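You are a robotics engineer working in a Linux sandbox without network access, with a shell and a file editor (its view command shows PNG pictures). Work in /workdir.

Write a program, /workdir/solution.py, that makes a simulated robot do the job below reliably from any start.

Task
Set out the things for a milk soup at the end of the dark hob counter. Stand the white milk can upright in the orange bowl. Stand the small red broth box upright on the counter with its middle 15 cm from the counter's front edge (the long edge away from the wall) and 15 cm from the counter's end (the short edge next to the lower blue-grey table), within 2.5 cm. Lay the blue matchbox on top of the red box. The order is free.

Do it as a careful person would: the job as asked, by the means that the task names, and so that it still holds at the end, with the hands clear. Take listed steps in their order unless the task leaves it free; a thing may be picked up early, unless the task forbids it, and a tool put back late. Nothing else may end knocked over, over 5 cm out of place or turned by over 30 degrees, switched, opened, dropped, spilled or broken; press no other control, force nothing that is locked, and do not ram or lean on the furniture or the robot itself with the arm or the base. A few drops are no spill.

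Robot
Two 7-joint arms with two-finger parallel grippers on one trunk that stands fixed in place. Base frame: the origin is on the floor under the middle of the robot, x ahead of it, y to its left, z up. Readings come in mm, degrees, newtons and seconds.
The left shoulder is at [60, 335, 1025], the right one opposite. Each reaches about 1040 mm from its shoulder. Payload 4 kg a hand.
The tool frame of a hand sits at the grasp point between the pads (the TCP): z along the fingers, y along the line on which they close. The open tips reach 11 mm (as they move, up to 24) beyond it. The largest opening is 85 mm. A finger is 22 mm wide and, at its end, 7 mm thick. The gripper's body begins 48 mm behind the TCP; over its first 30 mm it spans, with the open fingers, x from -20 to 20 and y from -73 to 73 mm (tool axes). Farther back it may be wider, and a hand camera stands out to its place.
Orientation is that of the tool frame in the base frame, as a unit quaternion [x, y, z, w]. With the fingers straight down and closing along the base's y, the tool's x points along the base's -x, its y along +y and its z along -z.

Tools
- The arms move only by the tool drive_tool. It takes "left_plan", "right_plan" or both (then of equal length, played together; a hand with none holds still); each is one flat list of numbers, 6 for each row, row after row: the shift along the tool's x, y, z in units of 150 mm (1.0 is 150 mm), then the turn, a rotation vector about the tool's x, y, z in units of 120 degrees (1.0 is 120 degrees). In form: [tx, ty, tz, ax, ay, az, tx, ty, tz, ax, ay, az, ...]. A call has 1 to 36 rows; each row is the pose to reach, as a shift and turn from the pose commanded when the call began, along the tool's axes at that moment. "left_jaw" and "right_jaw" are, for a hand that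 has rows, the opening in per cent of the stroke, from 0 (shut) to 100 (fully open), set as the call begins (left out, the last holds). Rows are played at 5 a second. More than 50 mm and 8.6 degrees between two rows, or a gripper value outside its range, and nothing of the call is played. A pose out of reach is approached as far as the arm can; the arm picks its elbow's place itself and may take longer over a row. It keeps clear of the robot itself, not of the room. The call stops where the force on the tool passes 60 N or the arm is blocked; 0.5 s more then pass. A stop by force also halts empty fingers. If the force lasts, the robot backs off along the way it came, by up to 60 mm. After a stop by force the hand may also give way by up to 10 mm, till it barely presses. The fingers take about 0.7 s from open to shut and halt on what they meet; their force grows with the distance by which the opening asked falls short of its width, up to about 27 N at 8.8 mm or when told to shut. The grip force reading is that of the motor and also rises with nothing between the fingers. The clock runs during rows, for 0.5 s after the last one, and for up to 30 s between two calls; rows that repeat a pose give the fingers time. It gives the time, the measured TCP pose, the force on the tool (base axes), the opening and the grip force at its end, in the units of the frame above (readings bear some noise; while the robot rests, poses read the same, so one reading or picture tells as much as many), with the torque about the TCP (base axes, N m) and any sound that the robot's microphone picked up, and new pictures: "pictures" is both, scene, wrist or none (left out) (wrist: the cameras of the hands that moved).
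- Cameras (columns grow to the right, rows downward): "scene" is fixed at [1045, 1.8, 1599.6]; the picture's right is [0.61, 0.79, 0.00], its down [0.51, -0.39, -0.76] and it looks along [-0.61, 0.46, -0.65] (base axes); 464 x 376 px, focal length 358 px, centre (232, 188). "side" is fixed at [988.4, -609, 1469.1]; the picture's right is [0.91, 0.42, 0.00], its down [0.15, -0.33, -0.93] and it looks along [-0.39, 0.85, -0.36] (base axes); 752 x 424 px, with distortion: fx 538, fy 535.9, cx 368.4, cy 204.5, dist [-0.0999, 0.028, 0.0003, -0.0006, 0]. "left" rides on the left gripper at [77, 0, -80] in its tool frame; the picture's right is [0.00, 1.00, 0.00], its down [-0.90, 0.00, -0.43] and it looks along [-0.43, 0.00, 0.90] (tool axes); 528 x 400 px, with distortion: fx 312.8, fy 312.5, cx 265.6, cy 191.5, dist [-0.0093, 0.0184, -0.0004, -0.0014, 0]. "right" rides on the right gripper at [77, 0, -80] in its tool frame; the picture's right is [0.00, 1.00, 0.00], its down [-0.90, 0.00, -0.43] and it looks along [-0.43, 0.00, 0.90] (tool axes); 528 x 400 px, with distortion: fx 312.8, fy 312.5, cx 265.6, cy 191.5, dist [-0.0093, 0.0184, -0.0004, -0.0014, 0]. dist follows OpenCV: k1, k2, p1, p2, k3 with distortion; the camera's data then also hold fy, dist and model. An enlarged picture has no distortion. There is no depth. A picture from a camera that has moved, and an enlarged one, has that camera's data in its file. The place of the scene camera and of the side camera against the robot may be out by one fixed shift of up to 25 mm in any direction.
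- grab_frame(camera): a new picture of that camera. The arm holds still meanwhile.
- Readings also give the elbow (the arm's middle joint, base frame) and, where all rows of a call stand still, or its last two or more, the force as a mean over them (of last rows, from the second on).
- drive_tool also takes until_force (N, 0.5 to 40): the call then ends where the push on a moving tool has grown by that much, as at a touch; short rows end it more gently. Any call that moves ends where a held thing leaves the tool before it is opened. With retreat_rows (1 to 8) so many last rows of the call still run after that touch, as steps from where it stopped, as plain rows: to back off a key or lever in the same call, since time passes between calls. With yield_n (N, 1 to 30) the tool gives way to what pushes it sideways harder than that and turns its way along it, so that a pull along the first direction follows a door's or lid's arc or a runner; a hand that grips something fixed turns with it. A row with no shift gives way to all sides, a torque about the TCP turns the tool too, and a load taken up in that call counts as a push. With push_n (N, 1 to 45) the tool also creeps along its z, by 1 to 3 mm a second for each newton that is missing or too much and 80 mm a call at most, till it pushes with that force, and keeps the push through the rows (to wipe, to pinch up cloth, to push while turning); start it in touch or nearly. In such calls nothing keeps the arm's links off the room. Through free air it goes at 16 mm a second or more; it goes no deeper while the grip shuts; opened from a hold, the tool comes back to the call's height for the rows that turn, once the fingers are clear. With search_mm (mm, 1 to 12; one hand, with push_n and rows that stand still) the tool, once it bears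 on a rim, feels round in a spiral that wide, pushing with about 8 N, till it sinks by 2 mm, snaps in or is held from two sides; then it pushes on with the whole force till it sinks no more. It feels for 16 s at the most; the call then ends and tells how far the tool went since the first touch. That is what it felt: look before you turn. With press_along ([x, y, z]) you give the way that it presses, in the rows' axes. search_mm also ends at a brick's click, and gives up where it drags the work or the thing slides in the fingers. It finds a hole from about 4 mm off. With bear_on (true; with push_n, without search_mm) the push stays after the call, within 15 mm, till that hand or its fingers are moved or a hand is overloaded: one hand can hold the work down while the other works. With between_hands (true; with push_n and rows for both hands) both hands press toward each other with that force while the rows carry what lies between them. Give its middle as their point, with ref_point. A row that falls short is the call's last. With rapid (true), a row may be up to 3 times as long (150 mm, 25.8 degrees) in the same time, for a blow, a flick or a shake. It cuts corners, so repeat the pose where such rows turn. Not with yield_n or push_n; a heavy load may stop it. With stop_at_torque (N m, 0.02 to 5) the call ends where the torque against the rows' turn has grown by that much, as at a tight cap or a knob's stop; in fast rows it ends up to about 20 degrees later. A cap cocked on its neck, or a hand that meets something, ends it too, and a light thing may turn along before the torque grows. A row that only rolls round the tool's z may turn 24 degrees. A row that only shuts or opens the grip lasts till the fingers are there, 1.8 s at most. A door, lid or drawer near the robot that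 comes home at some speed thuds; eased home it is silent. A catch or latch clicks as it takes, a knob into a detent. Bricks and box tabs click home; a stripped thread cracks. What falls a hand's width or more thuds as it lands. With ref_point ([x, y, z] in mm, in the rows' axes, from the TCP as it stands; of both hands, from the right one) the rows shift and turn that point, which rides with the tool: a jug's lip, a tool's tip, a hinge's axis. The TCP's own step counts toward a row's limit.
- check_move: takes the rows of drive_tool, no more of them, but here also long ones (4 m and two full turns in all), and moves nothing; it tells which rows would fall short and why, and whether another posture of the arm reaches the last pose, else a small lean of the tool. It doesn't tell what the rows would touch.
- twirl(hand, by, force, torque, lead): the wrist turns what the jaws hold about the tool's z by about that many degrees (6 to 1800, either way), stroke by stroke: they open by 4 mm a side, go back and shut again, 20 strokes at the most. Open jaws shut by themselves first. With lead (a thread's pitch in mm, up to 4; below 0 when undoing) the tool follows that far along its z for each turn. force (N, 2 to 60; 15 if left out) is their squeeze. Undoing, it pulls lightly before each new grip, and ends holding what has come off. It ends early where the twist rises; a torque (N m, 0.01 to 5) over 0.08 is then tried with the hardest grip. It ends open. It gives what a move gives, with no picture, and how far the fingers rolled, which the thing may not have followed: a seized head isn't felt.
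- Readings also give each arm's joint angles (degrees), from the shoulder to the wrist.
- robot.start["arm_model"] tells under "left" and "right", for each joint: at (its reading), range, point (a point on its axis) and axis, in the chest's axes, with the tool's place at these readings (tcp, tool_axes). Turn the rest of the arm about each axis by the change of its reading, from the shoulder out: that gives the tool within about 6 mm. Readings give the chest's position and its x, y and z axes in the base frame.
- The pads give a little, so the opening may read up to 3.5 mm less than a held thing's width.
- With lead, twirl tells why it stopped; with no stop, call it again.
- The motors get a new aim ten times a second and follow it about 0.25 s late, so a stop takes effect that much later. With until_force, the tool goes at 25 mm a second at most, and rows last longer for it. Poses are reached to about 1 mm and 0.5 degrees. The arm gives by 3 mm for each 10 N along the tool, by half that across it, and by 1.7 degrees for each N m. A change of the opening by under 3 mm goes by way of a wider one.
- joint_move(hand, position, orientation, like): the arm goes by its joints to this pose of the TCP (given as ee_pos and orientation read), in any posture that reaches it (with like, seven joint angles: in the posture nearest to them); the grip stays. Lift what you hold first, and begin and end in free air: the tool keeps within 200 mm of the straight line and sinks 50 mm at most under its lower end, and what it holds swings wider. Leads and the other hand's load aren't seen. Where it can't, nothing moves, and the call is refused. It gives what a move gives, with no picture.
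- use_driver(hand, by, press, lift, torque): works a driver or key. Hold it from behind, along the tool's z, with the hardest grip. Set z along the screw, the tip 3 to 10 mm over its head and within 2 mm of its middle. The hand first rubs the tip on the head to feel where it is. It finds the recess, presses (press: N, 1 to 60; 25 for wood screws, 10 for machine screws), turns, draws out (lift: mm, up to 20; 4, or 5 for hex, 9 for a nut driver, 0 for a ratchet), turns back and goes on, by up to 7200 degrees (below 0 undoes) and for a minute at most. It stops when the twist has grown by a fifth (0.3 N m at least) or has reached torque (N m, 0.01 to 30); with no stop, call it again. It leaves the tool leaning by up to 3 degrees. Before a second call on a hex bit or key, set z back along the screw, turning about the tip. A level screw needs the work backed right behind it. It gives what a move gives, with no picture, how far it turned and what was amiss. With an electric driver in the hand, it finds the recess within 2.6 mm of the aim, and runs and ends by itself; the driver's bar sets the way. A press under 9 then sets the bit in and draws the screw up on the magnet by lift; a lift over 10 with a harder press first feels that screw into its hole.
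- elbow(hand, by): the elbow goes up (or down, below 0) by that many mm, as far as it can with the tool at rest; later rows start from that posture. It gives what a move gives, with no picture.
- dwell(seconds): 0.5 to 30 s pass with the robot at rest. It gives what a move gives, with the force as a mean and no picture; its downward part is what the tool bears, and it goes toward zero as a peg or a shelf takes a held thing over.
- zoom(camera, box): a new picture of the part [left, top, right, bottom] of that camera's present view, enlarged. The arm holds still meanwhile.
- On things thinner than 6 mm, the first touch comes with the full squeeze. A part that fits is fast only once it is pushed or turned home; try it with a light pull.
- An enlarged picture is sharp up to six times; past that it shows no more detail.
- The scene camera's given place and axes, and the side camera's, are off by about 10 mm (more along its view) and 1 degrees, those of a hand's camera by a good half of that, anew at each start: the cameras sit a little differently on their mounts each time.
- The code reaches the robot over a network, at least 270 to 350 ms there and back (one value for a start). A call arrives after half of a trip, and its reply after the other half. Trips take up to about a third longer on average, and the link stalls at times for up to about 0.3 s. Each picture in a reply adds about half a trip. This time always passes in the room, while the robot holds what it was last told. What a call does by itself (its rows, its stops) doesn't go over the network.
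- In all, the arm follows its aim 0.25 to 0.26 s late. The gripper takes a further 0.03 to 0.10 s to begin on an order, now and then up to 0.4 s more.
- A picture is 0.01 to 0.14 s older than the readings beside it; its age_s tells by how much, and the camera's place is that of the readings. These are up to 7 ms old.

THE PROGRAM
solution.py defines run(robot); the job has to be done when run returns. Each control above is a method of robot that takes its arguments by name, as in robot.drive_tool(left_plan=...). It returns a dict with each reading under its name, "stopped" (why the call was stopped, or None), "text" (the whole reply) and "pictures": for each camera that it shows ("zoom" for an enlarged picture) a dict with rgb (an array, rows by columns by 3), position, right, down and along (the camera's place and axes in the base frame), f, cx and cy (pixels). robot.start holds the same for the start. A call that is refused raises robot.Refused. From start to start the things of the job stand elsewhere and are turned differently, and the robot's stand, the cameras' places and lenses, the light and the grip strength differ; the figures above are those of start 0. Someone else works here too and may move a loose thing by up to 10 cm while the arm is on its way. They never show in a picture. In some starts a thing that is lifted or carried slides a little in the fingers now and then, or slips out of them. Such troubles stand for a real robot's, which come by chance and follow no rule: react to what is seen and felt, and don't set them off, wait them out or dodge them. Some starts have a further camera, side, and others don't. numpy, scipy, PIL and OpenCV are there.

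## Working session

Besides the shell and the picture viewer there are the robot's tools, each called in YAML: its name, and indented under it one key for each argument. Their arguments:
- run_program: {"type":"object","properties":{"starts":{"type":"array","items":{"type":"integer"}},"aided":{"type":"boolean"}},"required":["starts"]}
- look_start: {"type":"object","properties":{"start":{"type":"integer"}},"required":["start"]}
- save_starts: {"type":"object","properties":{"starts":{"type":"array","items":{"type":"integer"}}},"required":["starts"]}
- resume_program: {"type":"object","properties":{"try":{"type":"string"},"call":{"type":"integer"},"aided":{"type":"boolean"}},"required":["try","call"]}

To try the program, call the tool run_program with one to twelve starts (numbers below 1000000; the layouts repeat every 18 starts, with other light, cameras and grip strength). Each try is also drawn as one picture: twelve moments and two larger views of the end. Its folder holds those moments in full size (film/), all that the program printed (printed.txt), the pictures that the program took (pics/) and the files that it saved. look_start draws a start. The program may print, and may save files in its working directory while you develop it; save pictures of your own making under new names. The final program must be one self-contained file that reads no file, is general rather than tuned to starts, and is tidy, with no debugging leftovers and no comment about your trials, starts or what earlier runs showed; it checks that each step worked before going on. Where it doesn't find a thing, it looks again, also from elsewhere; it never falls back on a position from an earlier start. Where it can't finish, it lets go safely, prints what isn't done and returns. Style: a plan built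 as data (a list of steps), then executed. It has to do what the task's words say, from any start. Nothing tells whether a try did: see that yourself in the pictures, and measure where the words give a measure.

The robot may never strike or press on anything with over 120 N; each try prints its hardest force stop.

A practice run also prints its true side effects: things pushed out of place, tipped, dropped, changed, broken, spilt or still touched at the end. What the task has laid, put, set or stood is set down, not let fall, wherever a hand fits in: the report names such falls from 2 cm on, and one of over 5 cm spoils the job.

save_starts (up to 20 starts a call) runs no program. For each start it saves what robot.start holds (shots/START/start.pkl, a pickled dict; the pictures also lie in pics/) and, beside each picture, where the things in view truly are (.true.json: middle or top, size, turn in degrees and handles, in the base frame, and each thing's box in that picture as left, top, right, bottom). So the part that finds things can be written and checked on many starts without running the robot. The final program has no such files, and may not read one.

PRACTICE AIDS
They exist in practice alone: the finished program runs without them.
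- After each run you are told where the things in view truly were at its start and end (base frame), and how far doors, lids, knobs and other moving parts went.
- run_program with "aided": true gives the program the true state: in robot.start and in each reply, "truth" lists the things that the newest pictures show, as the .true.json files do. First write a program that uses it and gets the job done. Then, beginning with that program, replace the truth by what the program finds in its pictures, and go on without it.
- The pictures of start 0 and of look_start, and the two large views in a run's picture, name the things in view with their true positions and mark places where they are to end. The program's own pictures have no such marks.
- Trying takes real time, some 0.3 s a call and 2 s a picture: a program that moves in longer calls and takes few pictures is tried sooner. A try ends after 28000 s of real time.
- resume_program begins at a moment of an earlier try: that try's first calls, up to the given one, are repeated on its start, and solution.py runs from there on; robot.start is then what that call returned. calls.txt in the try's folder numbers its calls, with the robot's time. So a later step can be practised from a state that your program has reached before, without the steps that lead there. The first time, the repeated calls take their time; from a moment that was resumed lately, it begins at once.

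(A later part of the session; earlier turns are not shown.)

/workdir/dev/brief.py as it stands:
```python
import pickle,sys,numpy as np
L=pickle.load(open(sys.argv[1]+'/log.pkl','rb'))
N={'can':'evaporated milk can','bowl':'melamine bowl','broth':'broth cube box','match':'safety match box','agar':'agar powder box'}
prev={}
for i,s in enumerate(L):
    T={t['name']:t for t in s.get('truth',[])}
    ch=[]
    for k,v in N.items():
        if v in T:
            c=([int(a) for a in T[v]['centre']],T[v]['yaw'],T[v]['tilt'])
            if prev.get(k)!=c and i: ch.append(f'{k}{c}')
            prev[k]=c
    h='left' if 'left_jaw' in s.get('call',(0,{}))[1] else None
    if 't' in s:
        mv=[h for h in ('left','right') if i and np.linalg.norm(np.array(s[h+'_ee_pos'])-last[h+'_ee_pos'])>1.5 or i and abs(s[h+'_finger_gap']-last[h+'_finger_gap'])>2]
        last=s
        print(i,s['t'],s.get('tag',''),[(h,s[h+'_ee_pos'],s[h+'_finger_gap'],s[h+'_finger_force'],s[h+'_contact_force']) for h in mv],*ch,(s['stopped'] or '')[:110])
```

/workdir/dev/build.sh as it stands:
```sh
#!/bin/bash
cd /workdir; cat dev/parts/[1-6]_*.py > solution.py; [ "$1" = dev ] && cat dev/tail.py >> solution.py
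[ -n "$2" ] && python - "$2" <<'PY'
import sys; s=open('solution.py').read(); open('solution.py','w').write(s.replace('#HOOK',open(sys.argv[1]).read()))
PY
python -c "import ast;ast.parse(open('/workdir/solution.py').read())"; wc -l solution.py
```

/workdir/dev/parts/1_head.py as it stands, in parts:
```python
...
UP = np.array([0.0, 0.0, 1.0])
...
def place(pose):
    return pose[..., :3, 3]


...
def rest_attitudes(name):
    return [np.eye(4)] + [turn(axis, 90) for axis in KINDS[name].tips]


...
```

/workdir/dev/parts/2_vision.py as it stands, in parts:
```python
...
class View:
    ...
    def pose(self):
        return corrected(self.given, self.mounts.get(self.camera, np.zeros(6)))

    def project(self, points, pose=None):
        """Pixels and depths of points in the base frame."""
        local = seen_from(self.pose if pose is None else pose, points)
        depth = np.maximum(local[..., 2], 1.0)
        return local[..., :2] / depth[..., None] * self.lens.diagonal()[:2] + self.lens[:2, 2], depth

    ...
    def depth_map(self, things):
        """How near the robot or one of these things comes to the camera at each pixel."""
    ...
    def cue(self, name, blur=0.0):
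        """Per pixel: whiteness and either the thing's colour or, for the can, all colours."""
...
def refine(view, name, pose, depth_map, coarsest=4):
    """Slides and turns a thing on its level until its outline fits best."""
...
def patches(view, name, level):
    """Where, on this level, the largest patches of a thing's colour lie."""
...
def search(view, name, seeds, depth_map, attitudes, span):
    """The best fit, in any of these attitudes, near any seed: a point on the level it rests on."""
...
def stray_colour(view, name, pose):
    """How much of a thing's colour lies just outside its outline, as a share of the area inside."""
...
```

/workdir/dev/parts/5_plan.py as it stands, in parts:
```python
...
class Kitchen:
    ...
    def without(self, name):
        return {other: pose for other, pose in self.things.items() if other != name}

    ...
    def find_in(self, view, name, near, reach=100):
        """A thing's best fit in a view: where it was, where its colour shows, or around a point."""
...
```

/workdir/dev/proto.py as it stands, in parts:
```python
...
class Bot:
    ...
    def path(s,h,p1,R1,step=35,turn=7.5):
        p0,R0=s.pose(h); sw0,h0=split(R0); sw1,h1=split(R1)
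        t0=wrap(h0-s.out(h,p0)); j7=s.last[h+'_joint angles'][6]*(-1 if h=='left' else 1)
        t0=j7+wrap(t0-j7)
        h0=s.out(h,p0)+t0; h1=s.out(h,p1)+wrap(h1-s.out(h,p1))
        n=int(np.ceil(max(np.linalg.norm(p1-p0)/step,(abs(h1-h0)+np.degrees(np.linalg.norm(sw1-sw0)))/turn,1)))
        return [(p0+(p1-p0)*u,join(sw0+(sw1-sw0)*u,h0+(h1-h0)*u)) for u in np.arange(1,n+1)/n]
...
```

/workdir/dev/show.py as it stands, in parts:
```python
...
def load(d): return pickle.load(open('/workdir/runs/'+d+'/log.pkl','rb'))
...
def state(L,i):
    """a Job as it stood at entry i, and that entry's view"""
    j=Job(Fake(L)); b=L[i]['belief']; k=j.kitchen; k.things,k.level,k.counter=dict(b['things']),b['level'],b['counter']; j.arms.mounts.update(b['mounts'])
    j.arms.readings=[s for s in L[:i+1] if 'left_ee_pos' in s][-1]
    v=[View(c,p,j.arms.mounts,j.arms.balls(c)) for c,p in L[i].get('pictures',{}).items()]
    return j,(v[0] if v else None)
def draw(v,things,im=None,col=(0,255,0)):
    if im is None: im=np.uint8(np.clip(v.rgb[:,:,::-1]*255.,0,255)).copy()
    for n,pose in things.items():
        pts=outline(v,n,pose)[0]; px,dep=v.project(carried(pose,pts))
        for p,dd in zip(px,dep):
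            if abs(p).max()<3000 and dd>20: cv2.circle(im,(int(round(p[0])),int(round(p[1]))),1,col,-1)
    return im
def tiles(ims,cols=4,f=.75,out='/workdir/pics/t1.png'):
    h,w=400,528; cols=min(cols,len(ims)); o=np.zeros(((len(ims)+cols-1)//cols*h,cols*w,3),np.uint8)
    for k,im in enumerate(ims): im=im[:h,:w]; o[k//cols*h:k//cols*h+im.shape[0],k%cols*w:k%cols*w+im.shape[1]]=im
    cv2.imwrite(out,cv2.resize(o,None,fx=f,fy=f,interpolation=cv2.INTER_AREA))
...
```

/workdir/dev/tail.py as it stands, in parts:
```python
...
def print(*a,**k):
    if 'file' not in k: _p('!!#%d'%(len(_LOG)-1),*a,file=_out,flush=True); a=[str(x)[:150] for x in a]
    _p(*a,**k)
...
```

```bash
cd /workdir && cat dev/parts/6_job.py
```

```text
# ---------------------------------------------------------------- the steps

Load = namedtuple("Load", "name hand tool width origin")


class Job:
    """Each step of the plan is a method that returns once its result has been seen to hold."""

    def __init__(self, robot):
        self.arms, self.kitchen = Arms(robot), Kitchen()
        self.planner = Planner(self.arms, self.kitchen)
        self.hands, self.out = list(HANDS), list(HANDS)  # fit for work; not parked
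        self.load = None
        self.set_by_hand, self.regripped = set(), set()
        self.corner_views, self.calibration_views = [], []
        self.lifts = 0

    # ---- getting about

    def body(self, hand):
        """Points on a hand and its load, in the tool frame."""
        if not self.load:
            return hand_points(int(STROKE))
        thing = carried(np.linalg.inv(self.load.tool), skin(self.load.name))
        return np.vstack([hand_points(self.load.width), thing])

    def travel(self, hand, goal, opening=None):
        for other in self.out[:]:
            if other != hand:
                self.park(other)
        self.out = [hand]
        path = self.planner.route(hand, goal, self.body(hand), self.load and self.load.name)
        self.arms.drive(hand, path, 20 if self.load else 38, opening=opening, settle=3)
        if self.load:
            self.check_load()

    def park(self, hand):
        outward = shift(self.arms.shoulders[hand]) @ turn("z", 35 * SIDE[hand])
        goal = outward @ shift((380, 0, 155)) @ turn("y", -5) @ FINGERS_DOWN
        self.arms.drive(hand, self.planner.route(hand, goal, self.body(hand)), 38)
        self.out.remove(hand)

    def clear_hands(self):
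        for hand in self.out[:]:
            self.park(hand)

    def hand_costs(self):
        """The hands that may be used now; the one at work is preferred."""
        hands = [self.load.hand] if self.load else self.hands
        return {hand: 0.0 if hand in self.out else 1.5 for hand in hands}

    # ---- looking

    def look(self, target, distance=280, slant=20, roll=0, hands=None):
        """A hand camera's view of a point, or None if no hand can get one."""
        options = []
        for hand, extra in (hands or self.hand_costs()).items():
            cost, tool = self.planner.look_pose(hand, self.body(hand), target, distance, slant, roll)
            options.append((cost + extra, hand, tool))
        cost, hand, tool = min(options, key=lambda option: option[0])
        if cost >= OUT_OF_REACH:
            return None
        self.travel(hand, tool, None if self.load else STROKE)
        return self.arms.view(hand)

    def spot_from_afar(self, views, name):
        """Where the fixed cameras seem to show a thing, the likeliest place first."""
        middle = self.kitchen.counter_places([340], [250])[0] if name == "can" else None
        fits = [self.kitchen.find_in(view, name, middle, reach=300) for view in views]
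        return [fit for fit in sorted(fits, key=lambda f: -f.score) if fit.match > 0.2]

    def leads(self, name):
        """Places to look for a thing, each with the way to look."""
        known = [place(self.kitchen.things[name])] if name in self.kitchen.things else []
        for point in known:
            yield point, {}
        if not self.load:
            self.clear_hands()
        for fit in self.spot_from_afar([self.arms.view(camera) for camera in self.arms.fixed_cameras], name):
            yield place(fit.pose), {}
        for point in known:
            yield point, {"distance": 380, "slant": 0, "roll": 60}
        for point in self.kitchen.counter_places((140, 340, 540), (110, 350)):
            yield point, {"distance": 400, "slant": 5}

    def locate(self, name):
        """Measures a thing's pose from close by, searching for it if it has gone."""
        for point, way in self.leads(name):
            for _ in range(3):
                view = self.look(point, **way)
                fit = self.kitchen.find_in(view, name, point, reach=200 if way else 100) if view else NOT_FOUND
                if fit.match < GOOD_MATCH:
                    break
                self.kitchen.things[name] = fit.pose
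                self.kitchen.notice_changes(view, (name, self.load and self.load.name))
                if not way and length(place(fit.pose) - point) < 40:
                    return view
                point, way = place(fit.pose), {}
        raise Setback(f"the {KINDS[name].label} was not found")

    def find_things(self):
        """Rough places of the things and of the counter, from the fixed cameras if they show them."""
        kitchen = self.kitchen
        views = [self.arms.view(camera) for camera in self.arms.fixed_cameras]
        for name in (name for name in KINDS if KINDS[name].colour):
            self.guess(views, name)
        if not kitchen.things:
            views = [self.look(np.array([600, y, kitchen.level]), 420, 10) for y in (-200, 100, 400)]
            views = [view for view in views if view]
            for view in views:
                kitchen.notice_changes(view, ())
        if not kitchen.things:
            raise Setback("none of the things is in view")
        kitchen.counter, _ = best_corner(views, kitchen.level, kitchen.things)
        self.guess(views, "can")

    def guess(self, views, name):
        for fit in self.spot_from_afar(views, name)[:1]:
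            self.kitchen.things[name] = resting(name, shift(place(fit.pose)), self.kitchen.level)

    def calibrate(self):
        """Sees the things from several sides to learn how the hand cameras sit."""
        kitchen = self.kitchen
        self.calibration_views += [self.locate(name) for name in ("can", "bowl", "broth", "match")]
        for hand in sorted(HANDS, key=lambda hand: hand not in self.out):
            for name, *way in CALIBRATION_LOOKS:
                view = name in kitchen.things and self.look(place(kitchen.things[name]), *way, hands={hand: 0})
                if view:
                    kitchen.notice_changes(view, ())
                    self.calibration_views.append(view)
        for _ in range(2):
            self.fit_cameras(kitchen.level, doubt=3.0)

    def fit_cameras(self, level, doubt):
        kitchen = self.kitchen
        seen = [sighting for view in self.calibration_views for sighting in sightings(view, kitchen.things)]
        if len(seen) < 8:
            raise Setback("too few clear views to calibrate the cameras")
        mounts, level, places, misses = adjust(seen, level, doubt)
        agreeing = {sighting[0] for sighting, miss in zip(seen, misses) if miss < 2.5}
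        hands = [hand for hand in HANDS if sum(view.camera == hand for view in agreeing) >= 4]
        if not hands:
            raise Setback("the views from the hand cameras do not agree")
        self.hands, kitchen.level, kitchen.counter[2, 3] = hands, level, level
        self.arms.mounts.update(mounts)
        for name, pose in kitchen.things.items():
            offset = np.r_[places.get(name, pose[:2, 3]) - pose[:2, 3], 0]
            kitchen.things[name] = resting(name, shift(offset) @ pose, level)

    def find_corner(self):
        """Looks down at the counter's corner from three places until both its edges are plain to see."""
        kitchen = self.kitchen
        for roll in (0, 50, -50):
            aimed_at = best_corner(self.calibration_views + self.corner_views, kitchen.level, kitchen.things)[0]
            points = carried(aimed_at, np.array([[190, 110, 0], [50, 40, 0], [100, 190, 0]]))
            views = [view for view in (self.look(point, 380, 0, roll) for point in points) if view]
            self.corner_views += views
            if len(views) > 1:
                kitchen.counter, support = best_corner(views, kitchen.level, kitchen.things)
                if min(support) > 0.35 and apart(aimed_at, kitchen.counter)[0] < 45:
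                    return
        raise Setback("the counter's corner was not found")

    def feel_counter(self):
        """Touches a bare place lightly with the shut fingers, to know the counter's height exactly."""
        kitchen, tips = self.kitchen, 11 + finger_advance(0)
        options = []
        for point, (hand, extra) in itertools.product(kitchen.counter_places((100, 150, 220), (100, 150, 220)),
                                                      self.hand_costs().items()):
            tool = shift(point + UP * tips) @ turn("z", bearing(point - self.arms.shoulders[hand])) @ FINGERS_DOWN
            room = kitchen.room(carried(tool, hand_points(0)))
            options.append((extra + self.arms.strain(hand, tool) - min(room, 90) / 10, hand, tool))
        _, hand, tool = min(options, key=lambda option: option[0])
        self.travel(hand, shift(UP * 70) @ tool, 0)
        if not any(self.arms.move(hand, shift(UP * height) @ tool, step, touch=2.5, settle=0)
                   for height, step in ((12, 5), (-12, 1))):
            raise Setback("the fingers did not meet the counter")
        level = self.arms.pose(hand)[2, 3] - tips
        self.arms.move(hand, shift(UP * 40) @ tool, 12)
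        if abs(level - kitchen.level) > 11:
            raise Setback("the fingers met something other than the counter")
        self.fit_cameras(level, doubt=0.1)

    # ---- handling

    def check_load(self):
        name, hand, tool, width, _ = self.load
        self.kitchen.things[name] = self.arms.pose(hand) @ np.linalg.inv(tool)
        if abs(self.arms.gap(hand) - width) > 6:
            raise Setback(f"the {KINDS[name].label} slipped")

    def sag(self, view, name):
        """How far below its believed place a thing between the fingers seems to be."""
        pose, drops = self.kitchen.things[name], -UP * np.arange(-8.0, 45.0)[:, None]
        return pose[2, 3] - best_nearby(view, name, pose, view.depth_map({}), 2, drops, NO_TURN).pose[2, 3]

    def pick(self, name, move):
        kitchen, arms, hand = self.kitchen, self.arms, move.hand
        origin, label = kitchen.things[name], KINDS[name].label
        grasp = origin @ move.tool
        self.travel(hand, hover(grasp), opening_for(move.width))
        arms.check_arrival(hand, hover(grasp))
        if not kitchen.still_there(arms.view(hand), name):
            raise Setback(f"the {label} has moved")
        if arms.move(hand, grasp, 5, touch=6):
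            raise Setback(f"the fingers met something on the way to the {label}")
        view = arms.view(hand)
        if not kitchen.still_there(view, name):
            raise Setback(f"the {label} has moved")
        sag_at_rest = self.sag(view, name)
        arms.set_jaws(hand, 0)
        if abs(arms.gap(hand) - move.width) > 4:
            arms.set_jaws(hand, opening_for(move.width))
            raise Setback(f"the fingers did not get hold of the {label}")
        self.load = Load(name, hand, move.tool, move.width, origin)
        self.set_by_hand.discard(name)
        self.lifts += 1
        ways = UP * CARRY_HEIGHT + grid(FLAT, 20, 10)
        room = np.minimum(kitchen.room(carried(shift(ways) @ grasp, self.body(hand)), name), 4)
        if kitchen.rests_on(name, "bowl", 40):
            ways, room = ways[:1] * UP, 0
        arms.move(hand, shift(ways[np.argmax(room - length(ways) / 10)]) @ arms.pose(hand), 8)
        self.check_load()
        if name not in self.regripped and self.sag(arms.view(hand), name) - max(sag_at_rest, 0) > 19:
            self.regripped.add(name)
            raise Setback(f"the {label} slid in the fingers")

    def bring_over(self, goal):
        """Carries the load to straight above a goal, just high enough to be clear of everything."""
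        name, hand, tool, _, _ = self.load
        lift = self.kitchen.lifts_to_clear(carried(goal @ tool, self.body(hand))[None], name)[0]
        over = shift(UP * lift) @ goal @ tool
        self.travel(hand, over)
        self.arms.check_arrival(hand, over)

    def lower(self, goal):
        """Lowers the load until it bears on something; gives how far above the goal that was."""
        hand, end = self.load.hand, goal @ self.load.tool
        for height, step in ((10, 4.5), (-9, 1.5)):
            touched = self.arms.move(hand, shift(UP * height) @ end, step, touch=3, settle=0)
            self.check_load()
            if touched:
                return self.arms.pose(hand)[2, 3] - end[2, 3]
        raise Setback(f"nothing took the weight of the {KINDS[self.load.name].label}")

    def let_go(self, goal):
        name, hand, _, width, _ = self.load
        self.load, self.kitchen.things[name] = None, goal
        self.arms.set_jaws(hand, opening_for(width))
        self.arms.move(hand, hover(self.arms.pose(hand)), 12, settle=0)

    def transfer(self, name, move, where=None):
        """Picks a thing up and sets it down at the move's goal, following its carrier if that moves."""
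        kitchen, carrier = self.kitchen, where if where in KINDS else None
        before = self.spot_from_afar([self.arms.view("scene")], carrier) if carrier else []
        self.planner.failed += [kitchen.things[name] @ move.tool, move.goal @ move.tool]
        self.pick(name, move)
        for _ in range(4):
            self.bring_over(move.goal)
            if not carrier:
                break
            after = self.spot_from_afar([self.arms.view("scene")], carrier)
            shifted = any(new.match > 0.45 and apart(old.pose, new.pose)[0] > 30 for old in before for new in after)
            if not shifted and kitchen.still_there(self.arms.view(move.hand), carrier):
                break
            before = after
            self.locate(carrier)
            holds = Grips(move.tool[None], np.array([move.width]), np.zeros(1))
            move = self.planner.best_move(name, kitchen.goals(name, where), self.hand_costs(), holds=holds)
            if not move:
                raise Setback(f"the {KINDS[carrier].label} is out of reach with this grip")
        early = self.lower(move.goal)
        if early > 14 and early - self.sag(self.arms.view(move.hand), name) > 14:
            raise Setback(f"the {KINDS[name].label} met something {early:.0f} mm too high")
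        self.let_go(move.goal)
        self.set_by_hand.add(name)
        self.planner.failed.clear()

    def put(self, name, where):
        """Brings a thing to its place, by way of a free spot if no single grip will do."""
        kitchen, planner = self.kitchen, self.planner
        for _ in range(5):
            if where in KINDS:
                self.locate(where)
            self.locate(name)
            if name in self.set_by_hand and kitchen.in_place(name, where):
                return
            if name == "broth" and (kitchen.rests_on("match", "broth", 45) or kitchen.rests_on("match", "spot", 75)):
                self.locate("match")
                what, move = ("match", None), planner.best_move("match", kitchen.free_places("match"), self.hand_costs())
            else:
                goals = kitchen.goals(name, where)
                what, move = (name, where), planner.best_move(name, goals, self.hand_costs())
                if not move:
                    what, move = (name, None), planner.move_by_stage(name, goals, self.hand_costs())
            if not move:
                raise Setback(f"there is no safe way to take the {KINDS[what[0]].label}")
            self.transfer(what[0], move, what[1])
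        raise Setback(f"the {KINDS[name].label} does not stay in its place")

    def recover(self):
        """Puts a load back where it came from, or notes that it fell, and lifts the hand clear."""
        if self.load and self.arms.gap(self.load.hand) < 10:
            name, hand = self.load.name, self.load.hand
            self.load = None
            below = shift(place(self.arms.pose(hand))) @ attitude(self.kitchen.things[name])
            self.kitchen.things[name] = resting(name, below, self.kitchen.level)
        if self.load:
            origin = self.load.origin
            try:
                if length((place(self.kitchen.things[self.load.name]) - place(origin))[:2]) > 8:
                    self.bring_over(origin)
                self.lower(origin)
            except Setback as trouble:
                print("While putting it back:", trouble)
            self.let_go(origin)
        for hand in self.out:
            tool = self.arms.pose(hand)
            lack = self.kitchen.level + SAFE_HEIGHT - carried(tool, hand_points(self.arms.gap(hand)))[:, 2].min()
            if lack > 0:
                self.arms.move(hand, shift(UP * lack) @ tool, 12)

    def attempt(self, step, *arguments):
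        """Does one step, starting it afresh after a setback; tells whether it worked."""
        for number in range(TRIES):
            try:
                if number:
                    self.recover()
                getattr(self, step)(*arguments)
                return True
            except Setback as trouble:
                print(f"Setback in {' '.join((step, *arguments))}: {trouble}")
        try:
            self.recover()
        except Setback as trouble:
            print("While letting go:", trouble)
        return False


def run(robot):
    job, undone = Job(robot), []
    if not all(job.attempt(*step) for step in PREPARATION):
        undone += TASK
    for _ in range(ROUNDS):  # the round in which nothing has to be lifted is the final check
        lifts = job.lifts
        for step in (step for step in TASK if step not in undone):
            lacks_carrier = any(step[2] == earlier[1] for earlier in undone)
            if lacks_carrier or not job.attempt(*step):
                undone.append(step)
        if job.lifts == lifts:
            break
    undone += [step for step in FINISH if not job.attempt(*step)]
    for step in undone:
        print("Not done:", *step)
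    if not undone:
        print("Done: the can stands in the bowl, the broth box on its spot and the matchbox lies on top.")
```

```bash
cd /workdir && dev/build.sh dev && free -m
```

```text
1354 solution.py
               total        used        free      shared  buff/cache   available
Mem:            3984         330        3335          13         538        3653
Swap:              0           0           0
```

run_program:
  starts: [8,0,13,2]
  aided: true

```text
start 8: the program ran to its end; ended at 384 s after 144 calls; force stops 0; side effects: none; picture: runs/008_start8/film.png
truly, at the start (base frame, mm): evaporated milk can middle [784.0, -198.0, 950.0], turned -153.0 degrees; melamine bowl middle [681.0, -50.0, 931.0], turned 180.0 degrees; broth cube box middle [677.0, 74.0, 925.0], turned 180.0 degrees; hob counter end top top [670.0, -20.0, 900.0], turned 180.0 degrees; safety match box middle [458.0, 93.0, 908.0], turned -170.0 degrees
truly, at the end (base frame, mm): evaporated milk can middle [679.0, -50.0, 954.0], turned -123.0 degrees; melamine bowl middle [679.0, -50.0, 931.0], turned 180.0 degrees; broth cube box middle [529.0, -99.0, 925.0], turned 180.0 degrees; hob counter end top top [670.0, -20.0, 900.0], turned 180.0 degrees; safety match box middle [529.0, -98.0, 958.0], turned 179.0 degrees; far hob right knob middle [620.0, 541.0, 917.0], turned to 0.0 degrees (shut 0.0, open 160.0); far hob left knob middle [620.0, 638.0, 917.0], turned to 0.0 degrees (shut 0.0, open 160.0); utensil caddy middle [480.0, -620.0, 790.0], turned 180.0 degrees
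truly, parts that move: far hob right knob turns from 0 (shut) to 160 (open) degrees: 0 at the start, 0 to 0 on the way, 0 at the end; far hob left knob turns from 0 (shut) to 160 (open) degrees: 0 at the start, 0 to 0 on the way, 0 at the end
Setback in put can bowl: the white milk can slid in the fingers
Done: the can stands in the bowl, the broth box on its spot and the matchbox lies on top.

start 0: the program ran to its end; ended at 382 s after 141 calls; force stops 0; side effects: none; picture: runs/008_start0/film.png
truly, at the start (base frame, mm): evaporated milk can middle [864.0, 567.0, 950.0], turned -55.0 degrees; melamine bowl middle [710.0, 434.0, 931.0], turned -79.0 degrees; broth cube box middle [539.0, 569.0, 925.0], turned -135.0 degrees; hob counter end top top [523.0, 424.0, 900.0], turned -135.0 degrees; safety match box middle [462.0, 525.0, 908.0], turned -85.0 degrees; agar powder box middle [645.0, 716.0, 950.0], turned -135.0 degrees
truly, at the end (base frame, mm): evaporated milk can middle [709.0, 435.0, 954.0], turned -101.0 degrees; melamine bowl middle [709.0, 435.0, 931.0], turned -79.0 degrees; broth cube box middle [488.0, 268.0, 925.0], turned 164.0 degrees; hob counter end top top [523.0, 424.0, 900.0], turned -135.0 degrees; safety match box middle [491.0, 268.0, 958.0], turned 164.0 degrees; agar powder box middle [645.0, 716.0, 950.0], turned -135.0 degrees
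truly, parts that move: far hob right knob turns from 0 (shut) to 160 (open) degrees: 0 at the start, 0 to 0 on the way, 0 at the end
Done: the can stands in the bowl, the broth box on its spot and the matchbox lies on top.

start 13: the program ran to its end; ended at 393 s after 139 calls; force stops 0; side effects: none; picture: runs/008_start13/film.png
truly, at the start (base frame, mm): evaporated milk can middle [802.0, -195.0, 950.0], turned -95.0 degrees; melamine bowl middle [623.0, -90.0, 931.0], turned 87.0 degrees; broth cube box middle [589.0, 61.0, 925.0], turned 180.0 degrees; hob counter end top top [620.0, -20.0, 900.0], turned 180.0 degrees; safety match box middle [498.0, 47.0, 908.0], turned 72.0 degrees
truly, at the end (base frame, mm): evaporated milk can middle [622.0, -91.0, 954.0], turned -35.0 degrees; melamine bowl middle [623.0, -91.0, 931.0], turned 86.0 degrees; broth cube box middle [483.0, -97.0, 925.0], turned -150.0 degrees; hob counter end top top [620.0, -20.0, 900.0], turned 180.0 degrees; safety match box middle [482.0, -97.0, 958.0], turned 29.0 degrees; far hob right knob middle [570.0, 541.0, 917.0], turned to 0.0 degrees (shut 0.0, open 160.0); far hob left knob middle [570.0, 638.0, 917.0], turned to 0.0 degrees (shut 0.0, open 160.0); utensil caddy middle [430.0, -620.0, 790.0], turned 180.0 degrees
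truly, parts that move: far hob right knob turns from 0 (shut) to 160 (open) degrees: 0 at the start, 0 to 0 on the way, 0 at the end; far hob left knob turns from 0 (shut) to 160 (open) degrees: 0 at the start, 0 to 0 on the way, 0 at the end
Setback in put can bowl: the white milk can has moved
Setback in put broth spot: the red broth box has moved
Done: the can stands in the bowl, the broth box on its spot and the matchbox lies on top.

start 2: the program ran to its end; ended at 385 s after 141 calls; force stops 0; side effects: none; picture: runs/008_start2/film.png
truly, at the start (base frame, mm): evaporated milk can middle [913.0, -34.0, 950.0], turned -41.0 degrees; melamine bowl middle [713.0, -65.0, 931.0], turned -2.0 degrees; broth cube box middle [616.0, 123.0, 925.0], turned -180.0 degrees; hob counter end top top [670.0, 30.0, 900.0], turned -180.0 degrees; safety match box middle [518.0, 103.0, 908.0], turned 120.0 degrees
truly, at the end (base frame, mm): evaporated milk can middle [715.0, -66.0, 954.0], turned -87.0 degrees; melamine bowl middle [715.0, -65.0, 931.0], turned -2.0 degrees; broth cube box middle [533.0, -49.0, 925.0], turned -120.0 degrees; hob counter end top top [670.0, 30.0, 900.0], turned -180.0 degrees; safety match box middle [533.0, -50.0, 958.0], turned 60.0 degrees; far hob right knob middle [620.0, 592.0, 917.0], turned to 0.0 degrees (shut 0.0, open 160.0); far hob left knob middle [620.0, 688.0, 917.0], turned to 0.0 degrees (shut 0.0, open 160.0); utensil caddy middle [480.0, -570.0, 790.0], turned -180.0 degrees
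truly, parts that move: far hob right knob turns from 0 (shut) to 160 (open) degrees: 0 at the start, 0 to 0 on the way, 0 at the end; far hob left knob turns from 0 (shut) to 160 (open) degrees: 0 at the start, 0 to 0 on the way, 0 at the end
Done: the can stands in the bowl, the broth box on its spot and the matchbox lies on top.
```

```bash
cd /workdir && for d in runs/008_*; do echo "== $d"; grep -v -e locate -e find_things $d/out.txt | sed 's/array//g; s/up1.0\/0//g; s/cpu[0-9].*//' | cut -c1-330; done
```

```text
== runs/008_start0
   corner [475.1  45.7 900. ] support 0.71 0.13
#40 t116 calibrate (['left', 'right'], 14, '900.3') 
   corner [617.  193.3 900.3] support 0.03 0.78
   corner [478.4  57.9 900.3] support 0.69 0.51
   corner [478.1  57.6 900.3] support 0.70 0.65
   corner [484.7  55.7 900.3] support 0.85 0.42
#53 t160 find_corner (6, 'corner err [ 2.5 -3.3  0.3] -0.5') 
#57 t178 feel_counter ('899.1', {'left': ([-4.5,  4.3,  8.7, -0.5, -0. , -0.3]), 'right': ([ 5.5, -2.1,  5.5, -0.2, -0.3,  1. ])}, [('bowl', 'err [ 0.3  0.4 -0.9] '), ('broth', 'err [ 0.9 -0.4 -0.9] '), ('match', 'err [ 1.  -0.1 -0.9] '), ('agar', 'err [ 0.5 -0.8 -0.9] '), ('can', 'err [ 1.5 -0.4 -0.9] ')]) 
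#61 t190 best_move can left w74 tilt 45>45 off [-1.8 -1.1 22.1] strain 0.0 0.1 crowd 0.3 0.0 
#66 t201 sag 1 
#69 t207 sag -1 
#74 t220 lower 1.3 
#82 t237 best_move broth left w30 tilt -0>-0 off [ 0. -0. 12.] strain 0.0 0.0 crowd 0.0 0.0 
#86 t249 sag 1 
#89 t254 sag 3 
#92 t264 lower 4.8 
#100 t281 best_move match left w36 tilt -0>-0 off [ 0. -0. 24.] strain 0.2 0.0 crowd 0.0 1.8 
#105 t294 sag 1 
#108 t300 sag 2 
#113 t313 lower 3.2 
!!#141 Done: the can stands in the bowl, the broth box on its spot and the matchbox lies on top.
peak MB 249 cpu 65
== runs/008_start13
   corner [ 325.3 -271.7  900. ] support 0.35 0.54
#39 t119 calibrate (['left', 'right'], 16, '900.3') 
   corner [ 332.5 -247.5  900.3] support 0.88 0.59
   corner [ 332.5 -247.5  900.3] support 0.87 0.44
#45 t143 find_corner (3, 'corner err [2.5 2.5 0.3] 0.0') 
#49 t160 feel_counter ('899.0', {'left': ([  3.9,  -3. , -14.2,  -0.3,  -0.2,   0.8]), 'right': ([ 1.6,  9.4, -5.2, -0.2,  0.8,  0. ])}, [('bowl', 'err [-0.8 -0.3 -1. ] '), ('broth', 'err [ 0.1 -0.7 -1. ] '), ('match', 'err [-0.7  0.1 -1. ] '), ('agar', 'err [-0.1 -0.7 -1. ] '), ('can', 'err [-1.3 -0.5 -1. ] ')]) 
#53 t173 best_move can right w74 tilt 30>30 off [-1.5  0.  18.6] strain 0.0 0.0 crowd 0.0 0.0 
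!!#57 Setback in put can bowl: the white milk can has moved
#58 t190 recover  
#64 t202 best_move can right w74 tilt 45>45 off [-2.1  0.  22.1] strain 0.0 0.1 crowd 0.5 0.0 
#69 t213 sag 1 
#72 t219 sag 1 
#77 t234 lower 1.1 
#85 t251 best_move broth right w30 tilt 20>20 off [1.5 0.  4.2] strain 0.1 0.0 crowd 0.0 0.0 
#89 t262 sag 5 
#92 t268 sag 4 
#95 t279 lower 0.8 
#103 t296 best_move match right w36 tilt -0>-0 off [ 0. -0. 24.] strain 0.0 0.0 crowd 0.0 1.8 
#108 t309 sag -1 
#111 t315 sag -4 
#116 t327 lower -0.8 
#128 t353 best_move broth None 
#128 t353 best_move broth left w30 tilt 60>-30 off [ 0.3  0.  17.5] strain 0.6 0.1 crowd 8.6 0.0 
!!#131 Setback in put broth spot: the red broth box has moved
#132 t373 recover  
!!#139 Done: the can stands in the bowl, the broth box on its spot and the matchbox lies on top.
peak MB 251 cpu 70
== runs/008_start2
   corner [ 368.5 -229.5  900. ] support 0.78 0.08
#41 t123 calibrate (['left', 'right'], 16, '901.5') 
   corner [ 383.5 -196.5  901.5] support 0.89 0.55
   corner [ 383.5 -199.5  901.5] support 0.86 0.67
#47 t147 find_corner (3, 'corner err [3.5 0.5 1.5] 0.0') 
#51 t165 feel_counter ('899.1', {'left': ([ 3.3, -5.1, 10.4, -0.3, -0.5, -0. ]), 'right': ([-5.3,  1. ,  0.2, -0.8, -0.8,  0.1])}, [('bowl', 'err [-0.4 -0.3 -0.9] '), ('broth', 'err [ 0.1 -0.5 -0.9] '), ('match', 'err [-0.2  0.2 -0.9] '), ('agar', 'err [-0.6 -0.2 -0.9] '), ('can', 'err [ 0.9 -0.3 -0.9] ')]) 
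#55 t178 best_move can right w74 tilt 52>52 off [-2.1 -1.2 25.8] strain 1.2 0.1 crowd 0.0 0.0 
#61 t198 sag -3 
#64 t204 sag -2 
#69 t218 lower 0.6 
#77 t236 best_move broth right w30 tilt 30>30 off [3.  0.  5.2] strain 0.1 0.1 crowd 0.0 0.0 
#81 t247 sag -2 
#84 t253 sag 7 
#87 t263 lower -0.4 
#95 t280 best_move match right w55 tilt 10>10 off [ 0.   3.9 22.2] strain 0.0 0.2 crowd 0.0 2.4 
#100 t292 sag -4 
#103 t298 sag -1 
#108 t310 lower 0.4 
!!#141 Done: the can stands in the bowl, the broth box on its spot and the matchbox lies on top.
peak MB 254 cpu 67
== runs/008_start8
   corner [ 312.6 -279.4  900. ] support 0.37 0.18
#45 t129 calibrate (['left', 'right'], 16, '903.0') 
   corner [ 380.5 -250.5  903. ] support 0.94 0.75
   corner [ 380.5 -250.5  903. ] support 0.86 0.54
#51 t152 find_corner (3, 'corner err [ 0.5 -0.5  3. ] 0.0') 
#55 t169 feel_counter ('899.0', {'left': ([-1.9,  0.8,  5.7,  0.6, -0.4,  0.6]), 'right': ([ 3.7,  4.9,  6. , -0. ,  0.3,  0.3])}, [('bowl', 'err [-0.2 -0.5 -1. ] '), ('broth', 'err [-0.  -0.1 -1. ] '), ('match', 'err [-0.4 -0.2 -1. ] '), ('agar', 'err [ 0.7 -0.3 -1. ] '), ('can', 'err [-0.3 -0.4 -1. ] ')]) 
#59 t182 best_move can right w74 tilt 30>30 off [-1.5  0.  18.6] strain 0.0 0.0 crowd 0.0 0.0 
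#65 t201 sag 14 
#68 t207 sag 39 
!!#68 Setback in put can bowl: the white milk can slid in the fingers
#70 t212 lower 0.1 
#73 t220 recover  
#77 t228 best_move can right w74 tilt 30>30 off [-1.3  0.8 18.6] strain 0.2 0.0 crowd 0.0 0.0 
#82 t240 sag -1 
#89 t258 lower 0.3 
#97 t274 best_move broth right w30 tilt 30>30 off [-18.8   0.   32.5] strain 0.1 0.1 crowd 0.5 0.0 
#101 t286 sag 0 
#104 t292 sag -7 
#106 t299 lower 13.1 
#114 t315 best_move match right w36 tilt -0>-0 off [ 0. -0. 24.] strain 0.1 0.0 crowd 0.0 1.8 
#119 t328 sag -3 
#122 t334 sag -1 
#127 t346 lower -0.2 
!!#144 Done: the can stands in the bowl, the broth box on its spot and the matchbox lies on top.
peak MB 258 cpu 65
```

View /workdir/runs/008_start0/film.png

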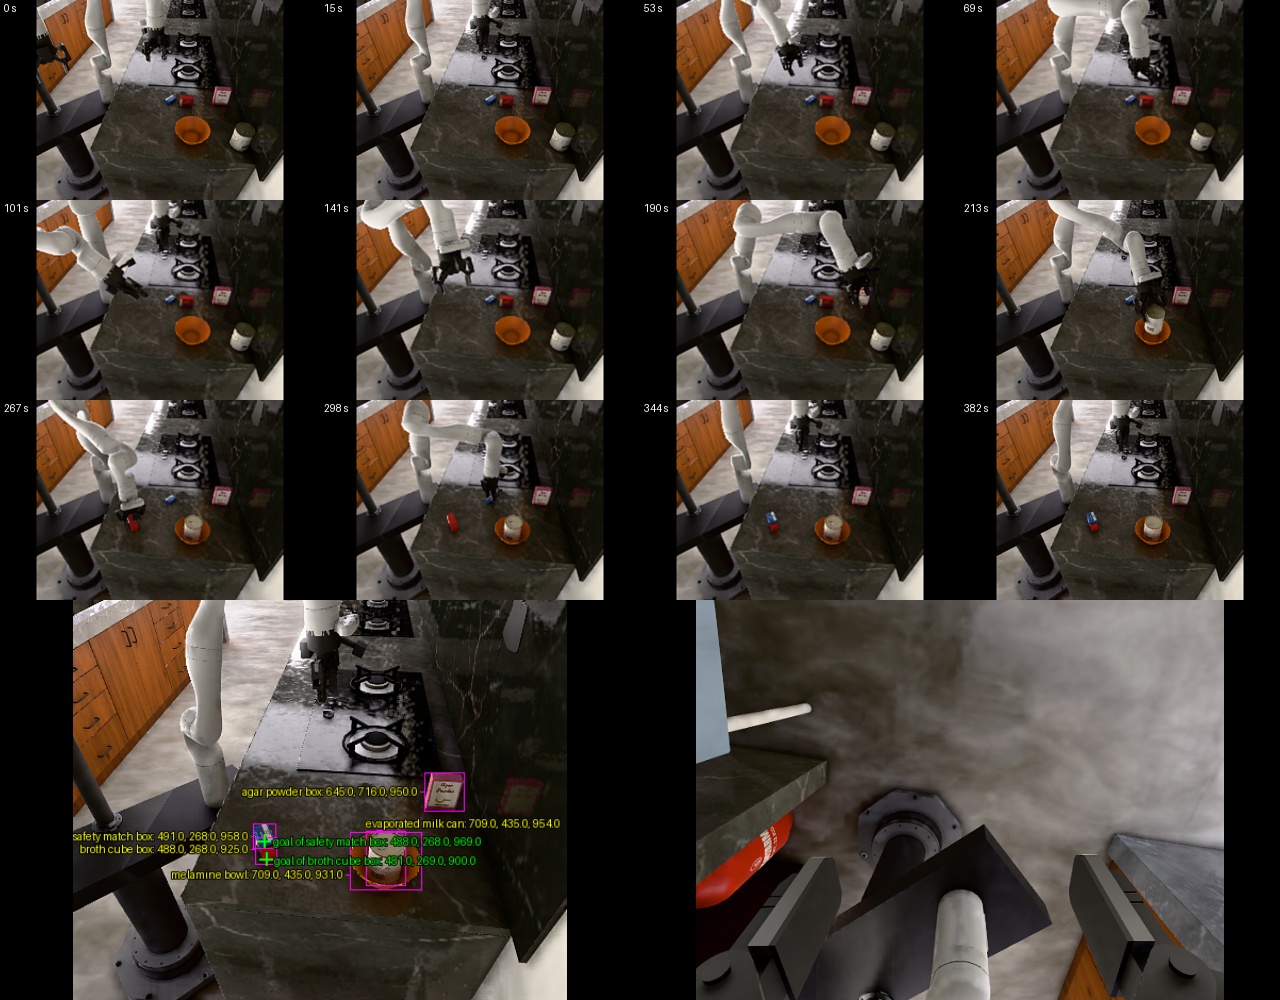

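```bash
cd /workdir && sed 's/array//g; s/cpu[0-9].*//' runs/008_start13/out.txt | cut -c1-250 | tail -32; cat dev/show.py; python dev/brief.py runs/008_start13 | sed -n 115,145p | cut -c1-220
```

```text
#64 t202 best_move can right w74 tilt 45>45 off [-2.1  0.  22.1] strain 0.0 0.1 crowd 0.5 0.0 
#69 t213 sag 1 
#72 t219 sag 1 
#77 t234 lower 1.1 
#81 t243 locate ('bowl', 'right', 'err [-1.3 -0.8 -1. ] up1.0/0') 
#83 t246 locate ('can', 'right', 'err [-0.5 -0.3 -1. ] up1.0/0') 
#85 t251 locate ('broth', 'right', 'err [-0.4 -0.2 -1. ] up1.0/0') 
#85 t251 best_move broth right w30 tilt 20>20 off [1.5 0.  4.2] strain 0.1 0.0 crowd 0.0 0.0 
#89 t262 sag 5 
#92 t268 sag 4 
#95 t279 lower 0.8 
#99 t288 locate ('broth', 'right', 'err [-0.2 -0.8 -1. ] up1.0/0') 
#101 t291 locate ('broth', 'right', 'err [ 0.  -0.8 -1. ] up1.0/0') 
#103 t296 locate ('match', 'right', 'err [-1.7  0.3 -1. ] up1.0/0') 
#103 t296 best_move match right w36 tilt -0>-0 off [ 0. -0. 24.] strain 0.0 0.0 crowd 0.0 1.8 
#108 t309 sag -1 
#111 t315 sag -4 
#116 t327 lower -0.8 
#120 t336 locate ('broth', 'right', 'err [-1.  -0.5 -1. ] up1.0/0') 
#122 t340 locate ('match', 'right', 'err [-1. -1. -1.] up1.0/0') 
#124 t345 locate ('bowl', 'right', 'err [-1.3 -1.1 -1. ] up1.0/0') 
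#126 t348 locate ('can', 'right', 'err [-0.8 -0.3 -1. ] up1.0/0') 
#128 t353 locate ('broth', 'right', 'err [-11.1  -5.4   9. ] up-0.0/0') 
#128 t353 best_move broth None 
#128 t353 best_move broth left w30 tilt 60>-30 off [ 0.3  0.  17.5] strain 0.6 0.1 crowd 8.6 0.0 
!!#131 Setback in put broth spot: the red broth box has moved
#132 t373 recover  
#134 t379 locate ('broth', 'left', 'err [ 1.5 -1.7 -1. ] up1.0/0') 
#136 t383 locate ('broth', 'left', 'err [-2.5 -0.5 -1. ] up1.0/0') 
#138 t387 locate ('match', 'left', 'err [ 0.3 -2.  -1. ] up1.0/0') 
!!#139 Done: the can stands in the bowl, the broth box on its spot and the matchbox lies on top.
peak MB 251 cpu 70
"""show.py run idx,idx ... : pictures of these log entries with the beliefs drawn"""
import sys,pickle,glob,numpy as np; sys.path.insert(0,'/workdir/dev')
exec(''.join(open(f).read() for f in sorted(glob.glob('/workdir/dev/parts/[1-6]_*.py'))))
def load(d): return pickle.load(open('/workdir/runs/'+d+'/log.pkl','rb'))
class Fake:
    def __init__(s,L): s.start=L[0]
def state(L,i):
    """a Job as it stood at entry i, and that entry's view"""
    j=Job(Fake(L)); b=L[i]['belief']; k=j.kitchen; k.things,k.level,k.counter=dict(b['things']),b['level'],b['counter']; j.arms.mounts.update(b['mounts'])
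    j.arms.readings=[s for s in L[:i+1] if 'left_ee_pos' in s][-1]
    v=[View(c,p,j.arms.mounts,j.arms.balls(c)) for c,p in L[i].get('pictures',{}).items()]
    return j,(v[0] if v else None)
def draw(v,things,im=None,col=(0,255,0)):
    if im is None: im=np.uint8(np.clip(v.rgb[:,:,::-1]*255.,0,255)).copy()
    for n,pose in things.items():
        pts=outline(v,n,pose)[0]; px,dep=v.project(carried(pose,pts))
        for p,dd in zip(px,dep):
            if abs(p).max()<3000 and dd>20: cv2.circle(im,(int(round(p[0])),int(round(p[1]))),1,col,-1)
    return im
def tiles(ims,cols=4,f=.75,out='/workdir/pics/t1.png'):
    h,w=400,528; cols=min(cols,len(ims)); o=np.zeros(((len(ims)+cols-1)//cols*h,cols*w,3),np.uint8)
    for k,im in enumerate(ims): im=im[:h,:w]; o[k//cols*h:k//cols*h+im.shape[0],k%cols*w:k%cols*w+im.shape[1]]=im
    cv2.imwrite(out,cv2.resize(o,None,fx=f,fy=f,interpolation=cv2.INTER_AREA))
if __name__=='__main__':
    ims=[]
    for spec in sys.argv[1:]:
        d,idx=spec.split(':'); L=load(d); I=[]
        for a in idx.split(','):
            I+=range(int(a.split('-')[0]),int(a.split('-')[-1])+1)
        for i in I:
            if not L[i].get('pictures'): continue
            j,v=state(L,i); im=draw(v,j.kitchen.things); cv2.putText(im,'%s #%d %s'%(d[4:],i,'>'.join(L[i]['stack'][-3:-1])),(5,15),0,.5,(0,255,255)); ims.append(im)
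    tiles(ims)
```

```bash
cd /workdir && cat > /tmp/a.py <<'E'
import sys; sys.path.insert(0,'/workdir/dev')
from show import *
L=load('008_start13')
j,v=state(L,128)
k=j.kitchen
name='broth'
blocked=v.depth_map(k.without(name))
lift=UP*25
seeds=[p-lift for p in patches(v,name,k.level+25)]
fits=search(v,name,seeds[:4],blocked,rest_attitudes(name),30)
fits.append(refine(v,name,k.things[name],blocked))
for f in fits: print(place(f.pose).round(1), f.pose[2,:3].round(1), 'match %.2f seen %.2f score %.2f stray %.2f'%(f.match,f.seen,f.score,stray_colour(v,name,f.pose)))
a=draw(v,k.things); b=draw(v,{name:k.find_in(v,name,None).pose}); 
c=np.uint8(np.dstack([v.cue(name)[...,1]*255]*3)); c[blocked<500]//=2; c[blocked<500,0]=200
px=v.project(place(k.things[name]))[0].astype(int)
crop=lambda im:cv2.resize(im[max(px[1]-100,0):px[1]+100,max(px[0]-132,0):px[0]+132],(528,400))
tiles([crop(v.rgb[:,:,::-1]),crop(a),crop(b),crop(c)],2,1)
E
python /tmp/a.py
```

```text
[482.2 -96.9 924. ] [0. 0. 1.] match 0.89 seen 0.25 score 0.45 stray 0.00
[482.2 -96.9 924. ] [0. 0. 1.] match 0.89 seen 0.25 score 0.45 stray 0.00
[482.2 -97.1 924. ] [0. 0. 1.] match 0.89 seen 0.25 score 0.45 stray 0.00
[482.2 -96.9 924. ] [0. 0. 1.] match 0.89 seen 0.25 score 0.45 stray 0.00
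[ 483.7 -102.9  914. ] [0. 1. 0.] match 0.47 seen 0.33 score 0.36 stray 0.00
[480.4 -97.6 914. ] [0. 1. 0.] match 0.26 seen 0.41 score 0.28 stray 0.00
[ 483.7 -102.6  914. ] [0. 1. 0.] match 0.47 seen 0.33 score 0.36 stray 0.00
[ 483.9 -103.1  914. ] [0. 1. 0.] match 0.47 seen 0.33 score 0.36 stray 0.00
[ 471.9 -102.4  934. ] [-1.  0.  0.] match 0.50 seen 0.72 score 0.45 stray 0.00
[ 472.2 -102.4  934. ] [-1.  0.  0.] match 0.50 seen 0.72 score 0.45 stray 0.00
[ 472.2 -102.4  934. ] [-1.  0.  0.] match 0.50 seen 0.72 score 0.45 stray 0.00
[ 472.2 -102.4  934. ] [-1.  0.  0.] match 0.50 seen 0.72 score 0.45 stray 0.00
[482.2 -97.  924. ] [0. 0. 1.] match 0.89 seen 0.25 score 0.45 stray 0.00
```

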